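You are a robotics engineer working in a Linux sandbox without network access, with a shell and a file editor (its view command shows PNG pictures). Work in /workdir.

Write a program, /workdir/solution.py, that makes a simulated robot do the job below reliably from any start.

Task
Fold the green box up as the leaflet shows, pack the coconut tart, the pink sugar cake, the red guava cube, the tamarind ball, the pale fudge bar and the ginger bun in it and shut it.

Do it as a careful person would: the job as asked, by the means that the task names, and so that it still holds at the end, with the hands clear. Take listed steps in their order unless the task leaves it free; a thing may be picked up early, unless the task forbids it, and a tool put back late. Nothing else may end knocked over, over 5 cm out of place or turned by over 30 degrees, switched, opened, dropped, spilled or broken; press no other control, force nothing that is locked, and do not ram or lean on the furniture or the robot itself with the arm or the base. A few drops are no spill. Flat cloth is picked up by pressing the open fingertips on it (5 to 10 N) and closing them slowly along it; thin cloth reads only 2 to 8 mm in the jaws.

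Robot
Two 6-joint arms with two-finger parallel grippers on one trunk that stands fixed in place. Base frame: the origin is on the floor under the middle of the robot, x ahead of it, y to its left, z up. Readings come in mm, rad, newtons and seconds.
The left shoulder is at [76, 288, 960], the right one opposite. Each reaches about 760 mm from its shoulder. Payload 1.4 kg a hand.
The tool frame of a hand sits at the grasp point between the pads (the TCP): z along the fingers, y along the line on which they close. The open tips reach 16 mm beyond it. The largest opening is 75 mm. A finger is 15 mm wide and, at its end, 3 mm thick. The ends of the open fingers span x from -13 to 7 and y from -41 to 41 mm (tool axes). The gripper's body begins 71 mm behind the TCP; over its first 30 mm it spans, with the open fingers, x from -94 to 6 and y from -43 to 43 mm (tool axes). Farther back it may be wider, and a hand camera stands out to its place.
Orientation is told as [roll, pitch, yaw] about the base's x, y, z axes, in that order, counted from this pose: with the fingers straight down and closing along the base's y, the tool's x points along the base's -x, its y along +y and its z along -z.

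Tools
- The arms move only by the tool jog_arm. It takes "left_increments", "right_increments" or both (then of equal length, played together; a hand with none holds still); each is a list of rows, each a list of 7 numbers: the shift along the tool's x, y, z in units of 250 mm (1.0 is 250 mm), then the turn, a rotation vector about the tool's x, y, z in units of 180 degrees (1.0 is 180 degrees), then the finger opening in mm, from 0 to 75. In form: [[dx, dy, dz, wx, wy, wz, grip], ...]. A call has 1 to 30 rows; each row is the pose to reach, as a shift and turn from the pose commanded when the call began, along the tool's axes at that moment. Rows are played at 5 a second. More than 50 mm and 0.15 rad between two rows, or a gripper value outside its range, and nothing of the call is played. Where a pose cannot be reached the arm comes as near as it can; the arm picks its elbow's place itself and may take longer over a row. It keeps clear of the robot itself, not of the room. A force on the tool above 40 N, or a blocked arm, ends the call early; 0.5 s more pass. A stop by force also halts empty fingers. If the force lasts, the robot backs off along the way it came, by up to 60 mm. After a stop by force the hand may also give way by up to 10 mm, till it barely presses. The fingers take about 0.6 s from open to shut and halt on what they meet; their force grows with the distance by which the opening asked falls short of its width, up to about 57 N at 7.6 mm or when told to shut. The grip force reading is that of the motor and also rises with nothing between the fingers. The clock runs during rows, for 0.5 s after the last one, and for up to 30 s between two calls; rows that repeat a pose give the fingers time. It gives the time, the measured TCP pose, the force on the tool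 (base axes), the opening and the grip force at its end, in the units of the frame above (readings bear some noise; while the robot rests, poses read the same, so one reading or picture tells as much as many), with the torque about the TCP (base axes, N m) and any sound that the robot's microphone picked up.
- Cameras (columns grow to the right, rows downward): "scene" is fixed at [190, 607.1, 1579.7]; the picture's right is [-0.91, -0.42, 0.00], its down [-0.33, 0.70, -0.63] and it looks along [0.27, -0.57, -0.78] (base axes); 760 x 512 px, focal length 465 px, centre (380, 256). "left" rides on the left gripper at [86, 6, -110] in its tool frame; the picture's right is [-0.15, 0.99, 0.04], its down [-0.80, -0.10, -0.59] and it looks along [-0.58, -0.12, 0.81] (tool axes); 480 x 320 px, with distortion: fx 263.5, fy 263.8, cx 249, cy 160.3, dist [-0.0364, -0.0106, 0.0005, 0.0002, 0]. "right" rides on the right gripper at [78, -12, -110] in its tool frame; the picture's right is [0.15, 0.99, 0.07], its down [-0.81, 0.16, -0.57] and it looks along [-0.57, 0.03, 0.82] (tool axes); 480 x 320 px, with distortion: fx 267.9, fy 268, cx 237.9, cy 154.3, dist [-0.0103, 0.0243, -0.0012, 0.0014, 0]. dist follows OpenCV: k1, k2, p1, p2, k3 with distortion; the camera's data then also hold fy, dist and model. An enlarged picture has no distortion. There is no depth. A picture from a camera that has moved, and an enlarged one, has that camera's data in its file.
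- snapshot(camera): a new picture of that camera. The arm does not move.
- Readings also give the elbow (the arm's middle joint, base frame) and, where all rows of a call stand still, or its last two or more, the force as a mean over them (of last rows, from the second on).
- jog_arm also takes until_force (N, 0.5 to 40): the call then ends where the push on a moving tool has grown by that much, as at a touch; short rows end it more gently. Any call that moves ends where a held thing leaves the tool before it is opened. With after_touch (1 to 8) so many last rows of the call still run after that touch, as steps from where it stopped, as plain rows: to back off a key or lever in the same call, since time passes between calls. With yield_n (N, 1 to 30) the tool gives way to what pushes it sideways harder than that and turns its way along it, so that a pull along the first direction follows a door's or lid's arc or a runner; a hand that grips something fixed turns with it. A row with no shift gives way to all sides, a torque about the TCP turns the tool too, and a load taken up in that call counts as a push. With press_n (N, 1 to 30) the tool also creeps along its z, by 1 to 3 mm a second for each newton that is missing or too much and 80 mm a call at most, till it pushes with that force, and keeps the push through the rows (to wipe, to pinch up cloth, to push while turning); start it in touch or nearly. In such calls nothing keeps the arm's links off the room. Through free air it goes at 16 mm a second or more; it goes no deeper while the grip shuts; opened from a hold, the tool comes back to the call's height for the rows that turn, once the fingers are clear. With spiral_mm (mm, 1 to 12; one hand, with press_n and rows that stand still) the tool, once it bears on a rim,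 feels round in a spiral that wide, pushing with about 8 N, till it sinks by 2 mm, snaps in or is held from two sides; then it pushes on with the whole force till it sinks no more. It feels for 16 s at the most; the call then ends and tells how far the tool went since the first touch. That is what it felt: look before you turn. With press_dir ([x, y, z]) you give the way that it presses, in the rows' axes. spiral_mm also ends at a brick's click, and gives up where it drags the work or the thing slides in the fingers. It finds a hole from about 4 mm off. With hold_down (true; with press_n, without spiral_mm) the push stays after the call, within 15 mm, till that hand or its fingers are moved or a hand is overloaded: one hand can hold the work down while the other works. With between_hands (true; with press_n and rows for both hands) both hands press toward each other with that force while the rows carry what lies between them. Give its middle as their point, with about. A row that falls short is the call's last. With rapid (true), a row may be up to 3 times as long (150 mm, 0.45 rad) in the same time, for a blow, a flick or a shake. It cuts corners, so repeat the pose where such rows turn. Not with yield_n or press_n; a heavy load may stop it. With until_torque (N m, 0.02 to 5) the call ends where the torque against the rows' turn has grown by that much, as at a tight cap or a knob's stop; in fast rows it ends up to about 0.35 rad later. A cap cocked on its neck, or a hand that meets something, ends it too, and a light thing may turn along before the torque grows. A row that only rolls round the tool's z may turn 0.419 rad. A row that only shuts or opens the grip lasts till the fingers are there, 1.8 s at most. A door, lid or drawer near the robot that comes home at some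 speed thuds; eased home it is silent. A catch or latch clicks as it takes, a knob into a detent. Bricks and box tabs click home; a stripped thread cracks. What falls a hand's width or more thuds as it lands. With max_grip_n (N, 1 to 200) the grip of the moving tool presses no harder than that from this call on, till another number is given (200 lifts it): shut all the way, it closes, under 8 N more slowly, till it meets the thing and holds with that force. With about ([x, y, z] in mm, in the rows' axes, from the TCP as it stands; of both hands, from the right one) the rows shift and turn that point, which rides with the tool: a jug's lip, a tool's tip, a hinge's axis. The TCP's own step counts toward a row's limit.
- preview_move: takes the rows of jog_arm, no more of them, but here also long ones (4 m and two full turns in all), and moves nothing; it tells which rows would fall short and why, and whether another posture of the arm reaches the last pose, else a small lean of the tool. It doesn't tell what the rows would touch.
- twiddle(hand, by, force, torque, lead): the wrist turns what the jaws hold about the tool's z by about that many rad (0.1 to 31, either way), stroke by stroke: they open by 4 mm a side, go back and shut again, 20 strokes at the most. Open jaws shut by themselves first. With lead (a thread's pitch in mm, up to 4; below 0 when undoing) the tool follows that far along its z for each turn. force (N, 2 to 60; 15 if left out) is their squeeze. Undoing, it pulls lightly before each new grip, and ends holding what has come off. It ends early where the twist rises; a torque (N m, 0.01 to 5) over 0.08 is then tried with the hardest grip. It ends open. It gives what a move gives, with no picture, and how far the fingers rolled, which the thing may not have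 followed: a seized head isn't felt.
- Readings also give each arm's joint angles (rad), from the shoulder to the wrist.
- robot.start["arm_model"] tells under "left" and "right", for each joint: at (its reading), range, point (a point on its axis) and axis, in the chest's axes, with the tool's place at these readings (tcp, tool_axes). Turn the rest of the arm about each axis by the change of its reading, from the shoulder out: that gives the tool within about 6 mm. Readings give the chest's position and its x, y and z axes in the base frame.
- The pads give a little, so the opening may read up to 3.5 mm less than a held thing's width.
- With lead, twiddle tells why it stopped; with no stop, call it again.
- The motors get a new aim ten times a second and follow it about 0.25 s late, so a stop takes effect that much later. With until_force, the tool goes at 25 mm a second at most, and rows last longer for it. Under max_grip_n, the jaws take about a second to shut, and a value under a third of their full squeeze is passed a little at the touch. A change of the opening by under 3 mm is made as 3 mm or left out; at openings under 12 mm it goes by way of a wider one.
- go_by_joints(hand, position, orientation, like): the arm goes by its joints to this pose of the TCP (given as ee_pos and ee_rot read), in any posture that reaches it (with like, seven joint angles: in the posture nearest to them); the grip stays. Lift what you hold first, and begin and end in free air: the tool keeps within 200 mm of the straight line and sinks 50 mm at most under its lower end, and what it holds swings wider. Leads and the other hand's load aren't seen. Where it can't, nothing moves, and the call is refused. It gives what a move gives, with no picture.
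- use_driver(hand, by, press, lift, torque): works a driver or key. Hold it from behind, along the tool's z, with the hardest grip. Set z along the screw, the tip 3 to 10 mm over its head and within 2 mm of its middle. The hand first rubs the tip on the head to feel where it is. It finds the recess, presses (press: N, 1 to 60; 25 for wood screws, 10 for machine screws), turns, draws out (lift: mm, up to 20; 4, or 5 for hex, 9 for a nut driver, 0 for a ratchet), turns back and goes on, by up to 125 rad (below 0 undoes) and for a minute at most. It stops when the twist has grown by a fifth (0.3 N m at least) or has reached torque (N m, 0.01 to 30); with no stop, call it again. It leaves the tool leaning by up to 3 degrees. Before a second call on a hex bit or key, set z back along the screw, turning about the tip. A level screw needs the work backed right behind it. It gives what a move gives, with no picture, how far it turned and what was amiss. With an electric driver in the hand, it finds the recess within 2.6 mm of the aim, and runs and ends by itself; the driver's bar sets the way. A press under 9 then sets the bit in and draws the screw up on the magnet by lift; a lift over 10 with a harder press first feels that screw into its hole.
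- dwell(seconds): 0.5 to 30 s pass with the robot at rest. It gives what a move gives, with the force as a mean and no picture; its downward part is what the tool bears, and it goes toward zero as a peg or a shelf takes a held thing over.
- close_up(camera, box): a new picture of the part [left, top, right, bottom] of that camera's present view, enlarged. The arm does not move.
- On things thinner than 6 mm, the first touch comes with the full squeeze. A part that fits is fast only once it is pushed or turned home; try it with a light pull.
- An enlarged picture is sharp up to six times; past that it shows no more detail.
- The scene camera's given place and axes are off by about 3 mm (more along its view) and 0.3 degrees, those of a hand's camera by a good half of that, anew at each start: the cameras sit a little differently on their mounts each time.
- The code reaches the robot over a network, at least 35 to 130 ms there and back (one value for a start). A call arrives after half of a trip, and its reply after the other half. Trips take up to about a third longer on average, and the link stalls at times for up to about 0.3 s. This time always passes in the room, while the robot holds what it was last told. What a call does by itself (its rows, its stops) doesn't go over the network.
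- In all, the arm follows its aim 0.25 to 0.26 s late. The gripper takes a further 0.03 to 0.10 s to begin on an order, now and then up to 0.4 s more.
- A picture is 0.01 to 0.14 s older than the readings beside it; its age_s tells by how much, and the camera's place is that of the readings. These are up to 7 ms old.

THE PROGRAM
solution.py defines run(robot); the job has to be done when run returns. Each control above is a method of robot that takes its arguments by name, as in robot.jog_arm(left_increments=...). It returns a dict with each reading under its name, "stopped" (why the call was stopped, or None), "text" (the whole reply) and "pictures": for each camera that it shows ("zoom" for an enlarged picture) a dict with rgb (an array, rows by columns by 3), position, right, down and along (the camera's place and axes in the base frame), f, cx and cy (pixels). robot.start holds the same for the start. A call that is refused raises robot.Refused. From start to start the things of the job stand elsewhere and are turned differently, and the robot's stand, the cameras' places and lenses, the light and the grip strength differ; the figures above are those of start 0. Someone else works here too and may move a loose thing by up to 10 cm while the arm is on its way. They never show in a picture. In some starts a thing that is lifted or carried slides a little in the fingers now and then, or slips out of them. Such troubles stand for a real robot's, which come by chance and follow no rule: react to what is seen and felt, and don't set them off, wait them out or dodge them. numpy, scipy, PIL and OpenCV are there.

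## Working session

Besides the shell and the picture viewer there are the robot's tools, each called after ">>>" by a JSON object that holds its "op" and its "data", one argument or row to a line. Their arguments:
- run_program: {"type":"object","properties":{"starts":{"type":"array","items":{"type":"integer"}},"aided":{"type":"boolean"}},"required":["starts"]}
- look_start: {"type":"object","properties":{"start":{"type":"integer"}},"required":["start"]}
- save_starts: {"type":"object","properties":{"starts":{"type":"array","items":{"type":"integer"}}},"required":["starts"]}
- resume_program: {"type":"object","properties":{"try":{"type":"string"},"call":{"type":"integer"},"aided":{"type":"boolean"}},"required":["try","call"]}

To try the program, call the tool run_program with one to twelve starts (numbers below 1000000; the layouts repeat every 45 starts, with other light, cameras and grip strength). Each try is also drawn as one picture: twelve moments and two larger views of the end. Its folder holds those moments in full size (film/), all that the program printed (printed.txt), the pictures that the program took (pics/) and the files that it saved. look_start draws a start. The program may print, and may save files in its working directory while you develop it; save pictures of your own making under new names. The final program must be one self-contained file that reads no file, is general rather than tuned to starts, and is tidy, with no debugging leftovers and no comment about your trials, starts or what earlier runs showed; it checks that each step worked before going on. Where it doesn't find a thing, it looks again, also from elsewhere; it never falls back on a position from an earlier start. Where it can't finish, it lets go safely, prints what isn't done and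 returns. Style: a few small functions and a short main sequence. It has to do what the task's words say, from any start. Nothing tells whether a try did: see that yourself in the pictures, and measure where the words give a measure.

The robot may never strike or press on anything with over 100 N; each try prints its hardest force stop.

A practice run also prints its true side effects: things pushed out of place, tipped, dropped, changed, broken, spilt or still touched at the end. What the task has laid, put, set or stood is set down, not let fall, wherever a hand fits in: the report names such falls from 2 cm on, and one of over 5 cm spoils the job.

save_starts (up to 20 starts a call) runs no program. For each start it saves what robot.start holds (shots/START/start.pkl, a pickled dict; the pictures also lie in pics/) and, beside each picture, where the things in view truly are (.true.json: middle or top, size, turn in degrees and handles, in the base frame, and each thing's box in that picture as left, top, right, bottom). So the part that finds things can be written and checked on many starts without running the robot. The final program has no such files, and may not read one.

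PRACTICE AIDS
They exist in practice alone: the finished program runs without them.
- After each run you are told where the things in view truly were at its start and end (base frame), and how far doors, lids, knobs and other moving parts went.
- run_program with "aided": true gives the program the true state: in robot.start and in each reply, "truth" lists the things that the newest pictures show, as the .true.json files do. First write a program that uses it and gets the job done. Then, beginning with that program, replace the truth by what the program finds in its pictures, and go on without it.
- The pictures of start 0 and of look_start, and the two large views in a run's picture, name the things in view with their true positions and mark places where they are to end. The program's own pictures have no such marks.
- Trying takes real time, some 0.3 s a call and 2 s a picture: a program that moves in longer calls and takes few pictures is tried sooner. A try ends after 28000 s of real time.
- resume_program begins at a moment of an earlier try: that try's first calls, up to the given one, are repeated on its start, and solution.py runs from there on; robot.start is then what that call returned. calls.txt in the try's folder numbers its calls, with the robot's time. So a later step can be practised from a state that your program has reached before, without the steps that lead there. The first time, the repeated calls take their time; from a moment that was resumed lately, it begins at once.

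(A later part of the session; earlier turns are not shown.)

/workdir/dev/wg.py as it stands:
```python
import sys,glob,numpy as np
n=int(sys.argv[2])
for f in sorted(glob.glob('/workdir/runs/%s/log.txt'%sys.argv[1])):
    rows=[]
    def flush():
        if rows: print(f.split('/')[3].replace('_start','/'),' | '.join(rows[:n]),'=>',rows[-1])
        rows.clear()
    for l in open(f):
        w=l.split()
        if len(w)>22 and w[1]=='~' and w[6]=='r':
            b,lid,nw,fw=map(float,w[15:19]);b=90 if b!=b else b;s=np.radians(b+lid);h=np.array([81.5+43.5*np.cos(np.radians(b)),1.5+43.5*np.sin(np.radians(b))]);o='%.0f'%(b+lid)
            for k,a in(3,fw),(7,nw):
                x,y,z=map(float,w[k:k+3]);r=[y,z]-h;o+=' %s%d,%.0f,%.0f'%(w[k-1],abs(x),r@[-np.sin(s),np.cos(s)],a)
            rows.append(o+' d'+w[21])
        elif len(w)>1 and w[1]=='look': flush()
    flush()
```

>>> {"op": "run_program", "data": {
  "starts": [20,21,22,23,24,25,26,27],
  "aided": true
}}

```text
start 20: the program ran to its end; ended at 1968 s after 1000 calls; force stops 1, the hardest at 40 N; side effects: sweet tart broken; picture: runs/156_start20/film.png
truly, at the start (base frame, mm): green box middle [444.0, 229.0, 737.0], turned 17.0 degrees; coconut tart middle [675.0, -105.0, 750.0], turned -86.0 degrees; green box inside top [444.0, 231.0, 739.0], turned 17.0 degrees; pink sugar cake middle [696.0, -50.0, 752.0], turned 151.0 degrees; red guava cube middle [594.0, -127.0, 752.0], turned 165.0 degrees; tamarind ball middle [604.0, -26.0, 755.0], turned -62.0 degrees; pale fudge bar middle [540.0, -158.0, 750.0], turned 1.0 degrees; ginger bun middle [542.0, -68.0, 752.0], turned 132.0 degrees; green box left side middle [322.0, 192.0, 737.0], turned to 0.0 degrees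 (shut 90.0, open 0.0); green box left front ear middle [353.0, 91.0, 737.0], turned to 0.0 degrees (shut 90.0, open 0.0); green box left back ear middle [292.0, 290.0, 737.0], turned to 0.0 degrees (shut 90.0, open 0.0); green box front wall middle [475.0, 130.0, 737.0], turned to -0.0 degrees (shut 90.0, open 0.0); green box back wall middle [414.0, 328.0, 737.0], turned to -0.0 degrees (shut 90.0, open 0.0); green box wall top middle [482.0, 107.0, 737.0], turned to -0.0 degrees (shut 90.0, open 0.0); green box inner wall middle [489.0, 83.0, 737.0], turned to 0.0 degrees (shut 90.0, open 0.0); green box left lid wing middle [271.0, 390.0, 737.0], turned to 0.0 degrees (shut 90.0, open 0.0)
truly, at the end (base frame, mm): green box inside top [420.0, 209.0, 739.0], turned 66.0 degrees; green box right back ear middle [383.0, 315.0, 759.0], turned to 89.8 degrees (shut 90.0, open 0.0); green box back wall middle [347.0, 241.0, 759.0], turned to 90.4 degrees (shut 90.0, open 0.0); green box right lid wing middle [461.0, 303.0, 761.0], turned to 87.4 degrees (shut 90.0, open 0.0); green box right side middle [465.0, 306.0, 759.0], turned to 89.4 degrees (shut 90.0, open 0.0); green box lid middle [418.0, 210.0, 777.0], turned to 92.3 degrees (shut 90.0, open 0.0)
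truly, parts that move: green box left side turns from 90 (shut) to 0 (open) degrees: 0 at the start, 0 to 133.8 on the way, 89.4 at the end; green box left front ear turns from 90 (shut) to 0 (open) degrees: 0 at the start, -0.7 to 149.3 on the way, 89.5 at the end; green box left back ear turns from 90 (shut) to 0 (open) degrees: 0 at the start, -1.3 to 148.2 on the way, 89.8 at the end; green box front wall turns from 90 (shut) to 0 (open) degrees: -0 at the start, -2.2 to 90.8 on the way, 89.4 at the end; green box back wall turns from 90 (shut) to 0 (open) degrees: -0 at the start, -0.6 to 90.6 on the way, 90.4 at the end; green box wall top turns from 90 (shut) to 0 (open) degrees: -0 at the start, -0.1 to 98.6 on the way, 80.1 at the end; green box inner wall turns from 90 (shut) to 0 (open) degrees: 0 at the start, 0 to 111.6 on the way, 98.8 at the end; green box left lid wing turns from 90 (shut) to 0 (open) degrees: 0 at the start, 0 to 101.2 on the way, 87.4 at the end

start 21: the program ran to its end; ended at 2071 s after 1062 calls; force stops 1, the hardest at 40 N; side effects: none; picture: runs/156_start21/film.png
truly, at the start (base frame, mm): green box middle [346.0, 320.0, 747.0], turned 16.0 degrees; coconut tart middle [483.0, -4.0, 758.0], turned -119.0 degrees; green box inside top [346.0, 322.0, 748.0], turned 16.0 degrees; pink sugar cake middle [534.0, -85.0, 761.0], turned 80.0 degrees; red guava cube middle [463.0, -147.0, 762.0], turned 54.0 degrees; tamarind ball middle [570.0, -155.0, 763.0], turned 100.0 degrees; pale fudge bar middle [417.0, -86.0, 759.0], turned 123.0 degrees; ginger bun middle [511.0, -180.0, 761.0], turned -62.0 degrees; green box left front ear middle [252.0, 184.0, 747.0], turned to 0.0 degrees (shut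 90.0, open 0.0); green box inner wall middle [388.0, 174.0, 747.0], turned to 0.0 degrees (shut 90.0, open 0.0); green box wall top middle [382.0, 197.0, 747.0], turned to -0.0 degrees (shut 90.0, open 0.0); green box front wall middle [375.0, 221.0, 747.0], turned to -0.0 degrees (shut 90.0, open 0.0); green box left side middle [223.0, 285.0, 747.0], turned to 0.0 degrees (shut 90.0, open 0.0); green box right front ear middle [498.0, 254.0, 747.0], turned to 0.0 degrees (shut 90.0, open 0.0); green box left back ear middle [195.0, 384.0, 747.0], turned to 0.0 degrees (shut 90.0, open 0.0); green box right side middle [470.0, 356.0, 747.0], turned to 0.0 degrees (shut 90.0, open 0.0)
truly, at the end (base frame, mm): green box middle [411.0, 208.0, 747.0], turned 66.0 degrees; green box inside top [409.0, 209.0, 748.0], turned 66.0 degrees; green box right back ear middle [372.0, 315.0, 769.0], turned to 89.4 degrees (shut 90.0, open 0.0); green box back wall middle [335.0, 242.0, 769.0], turned to 87.7 degrees (shut 90.0, open 0.0); green box right lid wing middle [449.0, 304.0, 774.0], turned to 87.4 degrees (shut 90.0, open 0.0); green box right side middle [454.0, 306.0, 769.0], turned to 89.7 degrees (shut 90.0, open 0.0); green box lid middle [405.0, 211.0, 791.0], turned to 91.8 degrees (shut 90.0, open 0.0); green box lid flap middle [473.0, 181.0, 774.0], turned to 95.1 degrees (shut 90.0, open 0.0); green box wall top middle [483.0, 177.0, 791.0], turned to 79.8 degrees (shut 90.0, open 0.0); green box inner wall middle [479.0, 178.0, 770.0], turned to 99.1 degrees (shut 90.0, open 0.0); green box front wall middle [486.0, 175.0, 769.0], turned to 89.4 degrees (shut 90.0, open 0.0); green box left side middle [368.0, 110.0, 769.0], turned to 88.9 degrees (shut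 90.0, open 0.0)
truly, parts that move: green box left front ear turns from 90 (shut) to 0 (open) degrees: 0 at the start, -1.5 to 148.8 on the way, 89.5 at the end; green box inner wall turns from 90 (shut) to 0 (open) degrees: 0 at the start, 0 to 109.3 on the way, 99.1 at the end; green box wall top turns from 90 (shut) to 0 (open) degrees: -0 at the start, -0.1 to 98.5 on the way, 79.8 at the end; green box front wall turns from 90 (shut) to 0 (open) degrees: -0 at the start, -1.4 to 91 on the way, 89.4 at the end; green box left side turns from 90 (shut) to 0 (open) degrees: 0 at the start, 0 to 135.5 on the way, 88.9 at the end; green box right front ear turns from 90 (shut) to 0 (open) degrees: 0 at the start, -27.8 to 150.4 on the way, 89.6 at the end; green box left back ear turns from 90 (shut) to 0 (open) degrees: 0 at the start, -1.6 to 148.9 on the way, 90.4 at the end; green box right side turns from 90 (shut) to 0 (open) degrees: 0 at the start, 0 to 147.8 on the way, 89.7 at the end

start 22: the program ran to its end; ended at 1986 s after 1028 calls; force stops 0; side effects: sweet guava cube broken; picture: runs/156_start22/film.png
truly, at the start (base frame, mm): green box middle [424.0, 180.0, 734.0], turned 37.0 degrees; coconut tart middle [419.0, -151.0, 747.0], turned 172.0 degrees; green box inside top [423.0, 181.0, 736.0], turned 37.0 degrees; pink sugar cake middle [451.0, -220.0, 748.0], turned -104.0 degrees; red guava cube middle [515.0, -162.0, 750.0], turned 179.0 degrees; tamarind ball middle [503.0, -110.0, 750.0], turned -30.0 degrees; pale fudge bar middle [559.0, -92.0, 747.0], turned -123.0 degrees; ginger bun middle [614.0, -125.0, 748.0], turned -120.0 degrees; green box left side middle [322.0, 102.0, 734.0], turned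 to 0.0 degrees (shut 90.0, open 0.0); green box left front ear middle [386.0, 19.0, 734.0], turned to 0.0 degrees (shut 90.0, open 0.0); green box left back ear middle [260.0, 184.0, 734.0], turned to 0.0 degrees (shut 90.0, open 0.0); green box front wall middle [486.0, 98.0, 734.0], turned to -0.0 degrees (shut 90.0, open 0.0); green box back wall middle [361.0, 262.0, 734.0], turned to -0.0 degrees (shut 90.0, open 0.0); green box wall top middle [501.0, 78.0, 734.0], turned to -0.0 degrees (shut 90.0, open 0.0); baking tray middle [510.0, -139.0, 737.0], turned -67.0 degrees; green box inner wall middle [516.0, 58.0, 734.0], turned to 0.0 degrees (shut 90.0, open 0.0)
truly, at the end (base frame, mm): green box inside top [412.0, 209.0, 736.0], turned 65.0 degrees; green box back wall middle [340.0, 243.0, 756.0], turned to 90.5 degrees (shut 90.0, open 0.0); green box right lid wing middle [455.0, 303.0, 759.0], turned to 87.6 degrees (shut 90.0, open 0.0); green box right side middle [458.0, 305.0, 756.0], turned to 90.3 degrees (shut 90.0, open 0.0); green box lid middle [409.0, 211.0, 775.0], turned to 90.9 degrees (shut 90.0, open 0.0)
truly, parts that move: green box left side turns from 90 (shut) to 0 (open) degrees: 0 at the start, 0 to 135.9 on the way, 89.3 at the end; green box left front ear turns from 90 (shut) to 0 (open) degrees: 0 at the start, -2.1 to 149.3 on the way, 89.5 at the end; green box left back ear turns from 90 (shut) to 0 (open) degrees: 0 at the start, -2.2 to 148.3 on the way, 94.1 at the end; green box front wall turns from 90 (shut) to 0 (open) degrees: -0 at the start, -3 to 91.4 on the way, 89.4 at the end; green box back wall turns from 90 (shut) to 0 (open) degrees: -0 at the start, -0.7 to 90.6 on the way, 90.5 at the end; green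 box wall top turns from 90 (shut) to 0 (open) degrees: -0 at the start, -0.1 to 98.5 on the way, 80.4 at the end; green box inner wall turns from 90 (shut) to 0 (open) degrees: 0 at the start, 0 to 111.1 on the way, 98.5 at the end; green box left lid wing turns from 90 (shut) to 0 (open) degrees: 0 at the start, 0 to 98.4 on the way, 87.4 at the end

start 23: the program ran to its end; ended at 63 s after 30 calls; force stops 0; side effects: none; picture: runs/156_start23/film.png
truly, at the start (base frame, mm): green box middle [381.0, 77.0, 749.0], turned 21.0 degrees; coconut tart middle [467.0, -380.0, 762.0], turned 122.0 degrees; green box inside top [381.0, 78.0, 751.0], turned 21.0 degrees; pink sugar cake middle [527.0, -334.0, 763.0], turned 160.0 degrees; red guava cube middle [520.0, -242.0, 765.0], turned 80.0 degrees; tamarind ball middle [432.0, -306.0, 765.0], turned 157.0 degrees; pale fudge bar middle [433.0, -215.0, 762.0], turned 167.0 degrees; ginger bun middle [505.0, -177.0, 762.0], turned 152.0 degrees; green box left side middle [262.0, 32.0, 749.0], turned to 0.0 degrees (shut 90.0, open 0.0); green box left front ear middle [299.0, -67.0, 749.0], turned to 0.0 degrees (shut 90.0, open 0.0); green box left back ear middle [226.0, 128.0, 749.0], turned to 0.0 degrees (shut 90.0, open 0.0); green box front wall middle [418.0, -20.0, 749.0], turned to -0.0 degrees (shut 90.0, open 0.0); green box back wall middle [345.0, 174.0, 749.0], turned to -0.0 degrees (shut 90.0, open 0.0); green box wall top middle [427.0, -43.0, 749.0], turned to -0.0 degrees (shut 90.0, open 0.0); green box inner wall middle [435.0, -66.0, 749.0], turned to 0.0 degrees (shut 90.0, open 0.0); green box left lid wing middle [199.0, 226.0, 749.0], turned to 0.0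 degrees (shut 90.0, open 0.0)
truly, at the end (base frame, mm): green box middle [381.0, 77.0, 749.0], turned 21.0 degrees; coconut tart middle [467.0, -380.0, 762.0], turned 122.0 degrees; green box inside top [381.0, 78.0, 751.0], turned 21.0 degrees; pink sugar cake middle [527.0, -334.0, 763.0], turned 160.0 degrees; red guava cube middle [520.0, -242.0, 765.0], turned 80.0 degrees; tamarind ball middle [432.0, -306.0, 765.0], turned 157.0 degrees; pale fudge bar middle [433.0, -215.0, 762.0], turned 167.0 degrees; ginger bun middle [505.0, -177.0, 762.0], turned 152.0 degrees; green box lid flap middle [277.0, 353.0, 749.0], turned to 0.0 degrees (shut 90.0, open 0.0); green box lid middle [310.0, 265.0, 749.0], turned to 0.0 degrees (shut 90.0, open 0.0); green box right lid wing middle [420.0, 310.0, 749.0], turned to 0.0 degrees (shut 90.0, open 0.0); green box left lid wing middle [199.0, 226.0, 749.0], turned to 0.0 degrees (shut 90.0, open 0.0); baking tray middle [486.0, -276.0, 752.0], turned 21.0 degrees; green box back wall middle [345.0, 174.0, 749.0], turned to -0.0 degrees (shut 90.0, open 0.0); green box right back ear middle [465.0, 218.0, 749.0], turned to 0.0 degrees (shut 90.0, open 0.0); green box left back ear middle [226.0, 128.0, 749.0], turned to 0.0 degrees (shut 90.0, open 0.0)
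truly, parts that move: green box left side turns from 90 (shut) to 0 (open) degrees: 0 at the start, 0 to 0 on the way, 0 at the end; green box left front ear turns from 90 (shut) to 0 (open) degrees: 0 at the start, 0 to 0 on the way, 0 at the end; green box left back ear turns from 90 (shut) to 0 (open) degrees: 0 at the start, 0 to 0 on the way, 0 at the end; green box front wall turns from 90 (shut) to 0 (open) degrees: -0 at the start, -0 to -0 on the way, -0 at the end; green box back wall turns from 90 (shut) to 0 (open) degrees: -0 at the start, -0 to -0 on the way, -0 at the end; green box wall top turns from 90 (shut) to 0 (open) degrees: -0 at the start, -0 to -0 on the way, -0 at the end; green box inner wall turns from 90 (shut) to 0 (open) degrees: 0 at the start, 0 to 0 on the way, 0 at the end; green box left lid wing turns from 90 (shut) to 0 (open) degrees: 0 at the start, 0 to 0 on the way, 0 at the end
FAILED get_bearings

start 24: the program ran to its end; ended at 2082 s after 1075 calls; force stops 0; side effects: none; picture: runs/156_start24/film.png
truly, at the start (base frame, mm): green box middle [361.0, 290.0, 747.0], turned -13.0 degrees; coconut tart middle [347.0, 45.0, 759.0], turned -85.0 degrees; green box inside top [361.0, 292.0, 748.0], turned -13.0 degrees; pink sugar cake middle [528.0, 41.0, 760.0], turned 81.0 degrees; red guava cube middle [435.0, -4.0, 763.0], turned 18.0 degrees; tamarind ball middle [441.0, 56.0, 763.0], turned -94.0 degrees; pale fudge bar middle [356.0, -33.0, 760.0], turned -38.0 degrees; ginger bun middle [525.0, -15.0, 761.0], turned -137.0 degrees; green box front wall middle [338.0, 189.0, 747.0], turned to -0.0 degrees (shut 90.0, open 0.0); green box wall top middle [332.0, 165.0, 747.0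], turned to -0.0 degrees (shut 90.0, open 0.0); green box inner wall middle [327.0, 141.0, 747.0], turned to 0.0 degrees (shut 90.0, open 0.0); baking tray middle [435.0, 15.0, 749.0], turned 91.0 degrees; green box left front ear middle [213.0, 216.0, 747.0], turned to 0.0 degrees (shut 90.0, open 0.0); green box left side middle [236.0, 319.0, 747.0], turned to 0.0 degrees (shut 90.0, open 0.0); green box right front ear middle [462.0, 159.0, 747.0], turned to 0.0 degrees (shut 90.0, open 0.0); green box right side middle [486.0, 261.0, 747.0], turned to 0.0 degrees (shut 90.0, open 0.0)
truly, at the end (base frame, mm): green box inside top [406.0, 212.0, 748.0], turned 64.0 degrees; green box back wall middle [334.0, 247.0, 769.0], turned to 89.8 degrees (shut 90.0, open 0.0); green box right lid wing middle [450.0, 304.0, 770.0], turned to 87.5 degrees (shut 90.0, open 0.0); green box right side middle [455.0, 306.0, 769.0], turned to 89.8 degrees (shut 90.0, open 0.0); green box lid middle [403.0, 213.0, 786.0], turned to 92.7 degrees (shut 90.0, open 0.0); green box wall top middle [478.0, 176.0, 791.0], turned to 80.3 degrees (shut 90.0, open 0.0); green box lid flap middle [469.0, 181.0, 766.0], turned to 97.3 degrees (shut 90.0, open 0.0); green box inner wall middle [474.0, 178.0, 770.0], turned to 98.6 degrees (shut 90.0, open 0.0); green box left side middle [360.0, 115.0, 769.0], turned to 89.5 degrees (shut 90.0, open 0.0)
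truly, parts that move: green box front wall turns from 90 (shut) to 0 (open) degrees: -0 at the start, -1 to 90.8 on the way, 89.4 at the end; green box wall top turns from 90 (shut) to 0 (open) degrees: -0 at the start, -0.1 to 98.6 on the way, 80.3 at the end; green box inner wall turns from 90 (shut) to 0 (open) degrees: 0 at the start, 0 to 111.3 on the way, 98.6 at the end; green box left front ear turns from 90 (shut) to 0 (open) degrees: 0 at the start, -0.6 to 148.8 on the way, 89.5 at the end; green box left side turns from 90 (shut) to 0 (open) degrees: 0 at the start, 0 to 133.2 on the way, 89.5 at the end; green box right front ear turns from 90 (shut) to 0 (open) degrees: 0 at the start, -31.4 to 150.6 on the way, 89.5 at the end; green box right side turns from 90 (shut) to 0 (open) degrees: 0 at the start, 0 to 149 on the way, 89.8 at the end; green box back wall turns from 90 (shut) to 0 (open) degrees: -0 at the start, -0.8 to 89.9 on the way, 89.8 at the end

start 25: the program ran to its end; ended at 5086 s after 2730 calls; force stops 2, the hardest at 40 N; side effects: none; picture: runs/156_start25/film.png
truly, at the start (base frame, mm): green box middle [474.0, 180.0, 744.0], turned 169.0 degrees; coconut tart middle [628.0, -275.0, 756.0], turned 164.0 degrees; green box inside top [474.0, 178.0, 746.0], turned 169.0 degrees; pink sugar cake middle [677.0, -253.0, 757.0], turned -150.0 degrees; red guava cube middle [664.0, -331.0, 759.0], turned 156.0 degrees; tamarind ball middle [716.0, -348.0, 761.0], turned -3.0 degrees; pale fudge bar middle [746.0, -207.0, 758.0], turned -140.0 degrees; ginger bun middle [768.0, -294.0, 758.0], turned -48.0 degrees; green box right lid wing middle [319.0, 2.0, 744.0], turned to 0.0 degrees (shut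 90.0, open 0.0); green box right back ear middle [329.0, 104.0, 744.0], turned to 0.0 degrees (shut 90.0, open 0.0); green box lid middle [435.0, -18.0, 744.0], turned to 0.0 degrees (shut 90.0, open 0.0); green box right side middle [348.0, 204.0, 744.0], turned to 0.0 degrees (shut 90.0, open 0.0); green box back wall middle [454.0, 78.0, 744.0], turned to -0.0 degrees (shut 90.0, open 0.0); green box lid flap middle [417.0, -110.0, 744.0], turned to 0.0 degrees (shut 90.0, open 0.0); green box right front ear middle [369.0, 308.0, 744.0], turned to 0.0 degrees (shut 90.0, open 0.0); green box left lid wing middle [551.0, -43.0, 744.0], turned to 0.0 degrees (shut 90.0, open 0.0)
truly, at the end (base frame, mm): green box middle [366.0, 156.0, 744.0], turned 0.0 degrees; coconut tart middle [419.0, 200.0, 756.0], turned -142.0 degrees; green box inside top [366.0, 158.0, 746.0], turned 0.0 degrees; pink sugar cake middle [420.0, 136.0, 757.0], turned -131.0 degrees; red guava cube middle [363.0, 198.0, 759.0], turned -123.0 degrees; tamarind ball middle [304.0, 194.0, 760.0], turned 64.0 degrees; pale fudge bar middle [378.0, 155.0, 757.0], turned -126.0 degrees; ginger bun middle [772.0, -300.0, 758.0], turned -50.0 degrees; green box wall top middle [366.0, 77.0, 788.0], turned to 80.1 degrees (shut 90.0, open 0.0); green box inner wall middle [366.0, 81.0, 768.0], turned to 98.8 degrees (shut 90.0, open 0.0); green box left side middle [259.0, 157.0, 766.0], turned to 88.5 degrees (shut 90.0, open 0.0); green box front wall middle [366.0, 74.0, 766.0], turned to 89.4 degrees (shut 90.0, open 0.0); green box left front ear middle [286.0, 78.0, 767.0], turned to 89.5 degrees (shut 90.0, open 0.0); green box left back ear middle [284.0, 236.0, 767.0], turned to 87.4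 degrees (shut 90.0, open 0.0); green box back wall middle [367.0, 255.0, 757.0], turned to 36.5 degrees (shut 90.0, open 0.0); green box right side middle [473.0, 155.0, 766.0], turned to 89.4 degrees (shut 90.0, open 0.0)
truly, parts that move: green box right lid wing turns from 90 (shut) to 0 (open) degrees: 0 at the start, 0 to 90.5 on the way, 52.4 at the end; green box right back ear turns from 90 (shut) to 0 (open) degrees: 0 at the start, -25.5 to 149.8 on the way, 87.8 at the end; green box lid turns from 90 (shut) to 0 (open) degrees: 0 at the start, -0.6 to 5.9 on the way, -0.5 at the end; green box right side turns from 90 (shut) to 0 (open) degrees: 0 at the start, 0 to 146.6 on the way, 89.4 at the end; green box back wall turns from 90 (shut) to 0 (open) degrees: -0 at the start, -1.2 to 80.4 on the way, 36.5 at the end; green box lid flap turns from 90 (shut) to 0 (open) degrees: 0 at the start, 0 to 164.7 on the way, 97.8 at the end; green box right front ear turns from 90 (shut) to 0 (open) degrees: 0 at the start, -25.1 to 147.7 on the way, 89.5 at the end; green box left lid wing turns from 90 (shut) to 0 (open) degrees: 0 at the start, 0 to 88.9 on the way, 51.6 at the end
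FAILED pack

start 26: the program ran to its end; ended at 1859 s after 934 calls; force stops 3, the hardest at 45 N; side effects: none; picture: runs/156_start26/film.png
truly, at the start (base frame, mm): green box middle [378.0, 143.0, 739.0], turned -7.0 degrees; coconut tart middle [678.0, -142.0, 752.0], turned -107.0 degrees; green box inside top [379.0, 144.0, 740.0], turned -7.0 degrees; pink sugar cake middle [617.0, -116.0, 753.0], turned 112.0 degrees; red guava cube middle [655.0, -215.0, 754.0], turned 98.0 degrees; tamarind ball middle [593.0, -197.0, 755.0], turned -24.0 degrees; pale fudge bar middle [613.0, -291.0, 752.0], turned 122.0 degrees; ginger bun middle [568.0, -247.0, 753.0], turned 21.0 degrees; green box front wall middle [366.0, 40.0, 739.0], turned to -0.0 degrees (shut 90.0, open 0.0); green box wall top middle [364.0, 15.0, 739.0], turned to -0.0 degrees (shut 90.0, open 0.0); green box inner wall middle [361.0, -9.0, 739.0], turned to 0.0 degrees (shut 90.0, open 0.0); green box left front ear middle [239.0, 53.0, 739.0], turned to 0.0 degrees (shut 90.0, open 0.0); green box left side middle [251.0, 158.0, 739.0], turned to 0.0 degrees (shut 90.0, open 0.0); green box right front ear middle [493.0, 23.0, 739.0], turned to 0.0 degrees (shut 90.0, open 0.0); green box back wall middle [390.0, 245.0, 739.0], turned to -0.0 degrees (shut 90.0, open 0.0); green box right side middle [506.0, 128.0, 739.0], turned to 0.0 degrees (shut 90.0, open 0.0)
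truly, at the end (base frame, mm): green box middle [410.0, 208.0, 739.0], turned 68.0 degrees; green box inside top [408.0, 209.0, 740.0], turned 68.0 degrees; green box back wall middle [334.0, 239.0, 761.0], turned to 90.3 degrees (shut 90.0, open 0.0); green box right side middle [450.0, 307.0, 761.0], turned to 89.4 degrees (shut 90.0, open 0.0); green box lid middle [405.0, 210.0, 779.0], turned to 92.3 degrees (shut 90.0, open 0.0)
truly, parts that move: green box front wall turns from 90 (shut) to 0 (open) degrees: -0 at the start, -1.8 to 91.4 on the way, 89.4 at the end; green box wall top turns from 90 (shut) to 0 (open) degrees: -0 at the start, -0.1 to 98.7 on the way, 80.2 at the end; green box inner wall turns from 90 (shut) to 0 (open) degrees: 0 at the start, 0 to 110 on the way, 98.8 at the end; green box left front ear turns from 90 (shut) to 0 (open) degrees: 0 at the start, -3 to 150 on the way, 89.5 at the end; green box left side turns from 90 (shut) to 0 (open) degrees: 0 at the start, 0 to 136.5 on the way, 89.3 at the end; green box right front ear turns from 90 (shut) to 0 (open) degrees: 0 at the start, -24.2 to 149 on the way, 89.6 at the end; green box back wall turns from 90 (shut) to 0 (open) degrees: -0 at the start, -0.9 to 90.6 on the way, 90.3 at the end; green box right side turns from 90 (shut) to 0 (open) degrees: 0 at the start, 0 to 146.5 on the way, 89.4 at the end

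start 27: the program ran to its end; ended at 1945 s after 1011 calls; force stops 1, the hardest at 40 N; side effects: none; picture: runs/156_start27/film.png
truly, at the start (base frame, mm): green box middle [456.0, 75.0, 737.0], turned -29.0 degrees; coconut tart middle [515.0, -246.0, 750.0], turned 124.0 degrees; green box inside top [457.0, 76.0, 739.0], turned -29.0 degrees; pink sugar cake middle [527.0, -412.0, 752.0], turned 109.0 degrees; red guava cube middle [513.0, -318.0, 753.0], turned -102.0 degrees; tamarind ball middle [453.0, -316.0, 753.0], turned -151.0 degrees; pale fudge bar middle [437.0, -249.0, 750.0], turned -109.0 degrees; ginger bun middle [426.0, -389.0, 752.0], turned -50.0 degrees; green box left front ear middle [294.0, 44.0, 737.0], turned to 0.0 degrees (shut 90.0, open 0.0); green box inner wall middle [383.0, -59.0, 737.0], turned to 0.0 degrees (shut 90.0, open 0.0); green box wall top middle [395.0, -38.0, 737.0], turned to -0.0 degrees (shut 90.0, open 0.0); green box front wall middle [407.0, -16.0, 737.0], turned to -0.0 degrees (shut 90.0, open 0.0); green box left side middle [344.0, 136.0, 737.0], turned to 0.0 degrees (shut 90.0, open 0.0); baking tray middle [485.0, -329.0, 740.0], turned -9.0 degrees; green box right front ear middle [518.0, -79.0, 737.0], turned to 0.0 degrees (shut 90.0, open 0.0); green box left back ear middle [393.0, 226.0, 737.0], turned to 0.0 degrees (shut 90.0, open 0.0)
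truly, at the end (base frame, mm): green box inside top [423.0, 221.0, 739.0], turned 61.0 degrees; green box right back ear middle [396.0, 330.0, 759.0], turned to 89.8 degrees (shut 90.0, open 0.0); green box back wall middle [353.0, 259.0, 759.0], turned to 90.4 degrees (shut 90.0, open 0.0); baking tray middle [488.0, -331.0, 740.0], turned -10.0 degrees; green box right lid wing middle [472.0, 311.0, 761.0], turned to 87.4 degrees (shut 90.0, open 0.0); green box right side middle [476.0, 313.0, 759.0], turned to 89.4 degrees (shut 90.0, open 0.0); green box lid middle [420.0, 222.0, 777.0], turned to 92.2 degrees (shut 90.0, open 0.0); green box left lid wing middle [372.0, 131.0, 761.0], turned to 87.4 degrees (shut 90.0, open 0.0); green box left side middle [373.0, 127.0, 759.0], turned to 89.3 degrees (shut 90.0, open 0.0); green box wall top middle [493.0, 182.0, 781.0], turned to 80.2 degrees (shut 90.0, open 0.0)
truly, parts that move: green box left front ear turns from 90 (shut) to 0 (open) degrees: 0 at the start, -1.3 to 149.6 on the way, 89.5 at the end; green box inner wall turns from 90 (shut) to 0 (open) degrees: 0 at the start, 0 to 110.6 on the way, 98.7 at the end; green box wall top turns from 90 (shut) to 0 (open) degrees: -0 at the start, -0.1 to 98.8 on the way, 80.2 at the end; green box front wall turns from 90 (shut) to 0 (open) degrees: -0 at the start, -1.4 to 91 on the way, 89.4 at the end; green box left side turns from 90 (shut) to 0 (open) degrees: 0 at the start, 0 to 135.2 on the way, 89.3 at the end; green box right front ear turns from 90 (shut) to 0 (open) degrees: 0 at the start, -30.9 to 148.8 on the way, 89.6 at the end; green box left back ear turns from 90 (shut) to 0 (open) degrees: 0 at the start, -1.3 to 147.9 on the way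, 88.5 at the end; green box back wall turns from 90 (shut) to 0 (open) degrees: -0 at the start, -0.9 to 90.6 on the way, 90.4 at the end
```

```bash
cd /workdir; for r in runs/156_*; do echo $r; grep -E '!!|limit|END|Error' $r/log.txt | cut -c1-130; grep ' in 6' $r/log.txt | tail -1; done; cd dev; python wg.py '156_*' 0
```

```text
runs/156_start20
141 stop ['catch:801'] row 4 (left hand): the force on the tool passed its limit at 40 N (the rea [-0.2, 0.0, 0.2] [0.2, -0.1, -0.
220 !! sides_up: the fingers missed the panel
1000 END real 2664
903 in 6 4133 co 6 -13 t0 pi -44 -10 t0 re 63 -18 t0 ta 5 40 t0 pa -54 37 t0 gi 66 41 t0
runs/156_start21
234 stop ['stroke:787'] row 10 (left hand): the force on the tool passed its limit at 40 N (the re [-0.4, -2.2, 5.1] [0.3, 0.6, 0.
273 !! sides_up: the fingers missed the panel
1062 END real 2743
963 in 6 4020 co -58 38 t0 pi 58 -21 t0 re 60 37 t0 ta -54 -17 t0 pa 3 44 t0 gi 2 -18 t0
runs/156_start22
240 !! sides_up: the fingers missed the panel
1028 END real 2694
911 in 6 4000 co 58 46 t0 pi 2 43 t0 re 1 -20 t0 ta -56 39 t0 pa 59 -22 t0 gi -54 -18 t0
runs/156_start23
3 !! get_bearings: the box is not to be seen
8 !! get_bearings: the box is not to be seen
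13 !! get_bearings: the box is not to be seen
18 !! get_bearings: the box is not to be seen
23 !! get_bearings: the box is not to be seen
28 !! get_bearings: the box is not to be seen
runs/156_start24
215 !! sides_up: the fingers missed the panel
364 !! front_wall_up: the front wall lies flat again
581 !! wings_up: left hand out of reach, approached as far as the arm can: row 1 (row 1: the arm can't take that pose from this po
599 !! wings_up: left hand out of reach, approached as far as the arm can: row 1 (row 1: the arm can't take that pose from this po
1075 END real 2818
971 in 6 4137 co 0 36 t0 pi 1 -20 t0 re -62 33 t0 ta -58 -23 t0 pa 64 46 t0 gi 56 -19 t0
runs/156_start25
118 stop ['stroke:785'] row 1 (left hand): the force on the tool passed its limit at 40 N (the rea [-0.3, 1.4, 7.1] [-0.4, -1.0, -
138 stop ['catch:801'] row 4 (left hand): the force on the tool passed its limit at 40 N (the rea [0.6, -0.5, -2.1] [-0.1, -0.1, 0
973 !! pack: only 4 sweets are seen in the box
1349 !! pack: only 5 sweets are seen in the box
1682 !! pack: only 5 sweets are seen in the box
2026 !! pack: only 5 sweets are seen in the box
2026 !! step: the right hand cannot reach [ 654. -296.  890.]
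2368 !! pack: only 5 sweets are seen in the box
2368 !! step: the right hand cannot reach [ 648. -294.  890.]
2720 !! pack: only 5 sweets are seen in the box
2720 !! step: the right hand cannot reach [ 650. -295.  886.]
runs/156_start26
103 stop ['stroke:785'] row 1 (left hand): the force on the tool passed its limit at 45 N (the rea [-1.6, -0.3, 6.9] [-0.1, 0.8, -
135 stop ['stroke:785'] row 1 (left hand): the force on the tool passed its limit at 42 N (the rea [-1.0, -0.8, 6.6] [0.3, -0.4, 0
493 stop ['catch:801'] row 6 (left hand): the force on the tool passed its limit at 40 N (the rea [-0.8, 0.6, 4.2] [-0.2, -0.7, 0.
934 END real 2558
837 in 6 3930 co -54 -22 t0 pi 56 -18 t0 re -62 33 t0 ta 0 -22 t0 pa 0 40 t0 gi 58 43 t0
runs/156_start27
91 stop ['stroke:785'] row 1 (left hand): the force on the tool passed its limit at 40 N (the rea [-0.5, 1.9, 7.4] [1.4, 0.2, 0.6]
942 !! shut: the lid is not shut
1011 END real 2657
812 in 6 4063 co 3 -24 t0 pi -55 -30 t0 re 62 -31 t0 ta -58 35 t0 pa 62 42 t0 gi 5 36 t0
156/20  => 150 l96,46,94 r99,45,93 d0
156/21  => 149 l97,49,94 r102,45,90 d-1
156/22  => 151 l95,44,96 r101,41,92 d1
156/24  => 156 l102,36,90 r99,35,88 d-5
156/26  => 150 l98,47,95 r102,40,91 d-3
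156/27  => 119 l118,-59,50 r147,-37,49 d5
156/27  => 118 l118,-65,51 r148,-43,49 d5
156/27  => nan l98,nan,89 r92,nan,101 d6
```

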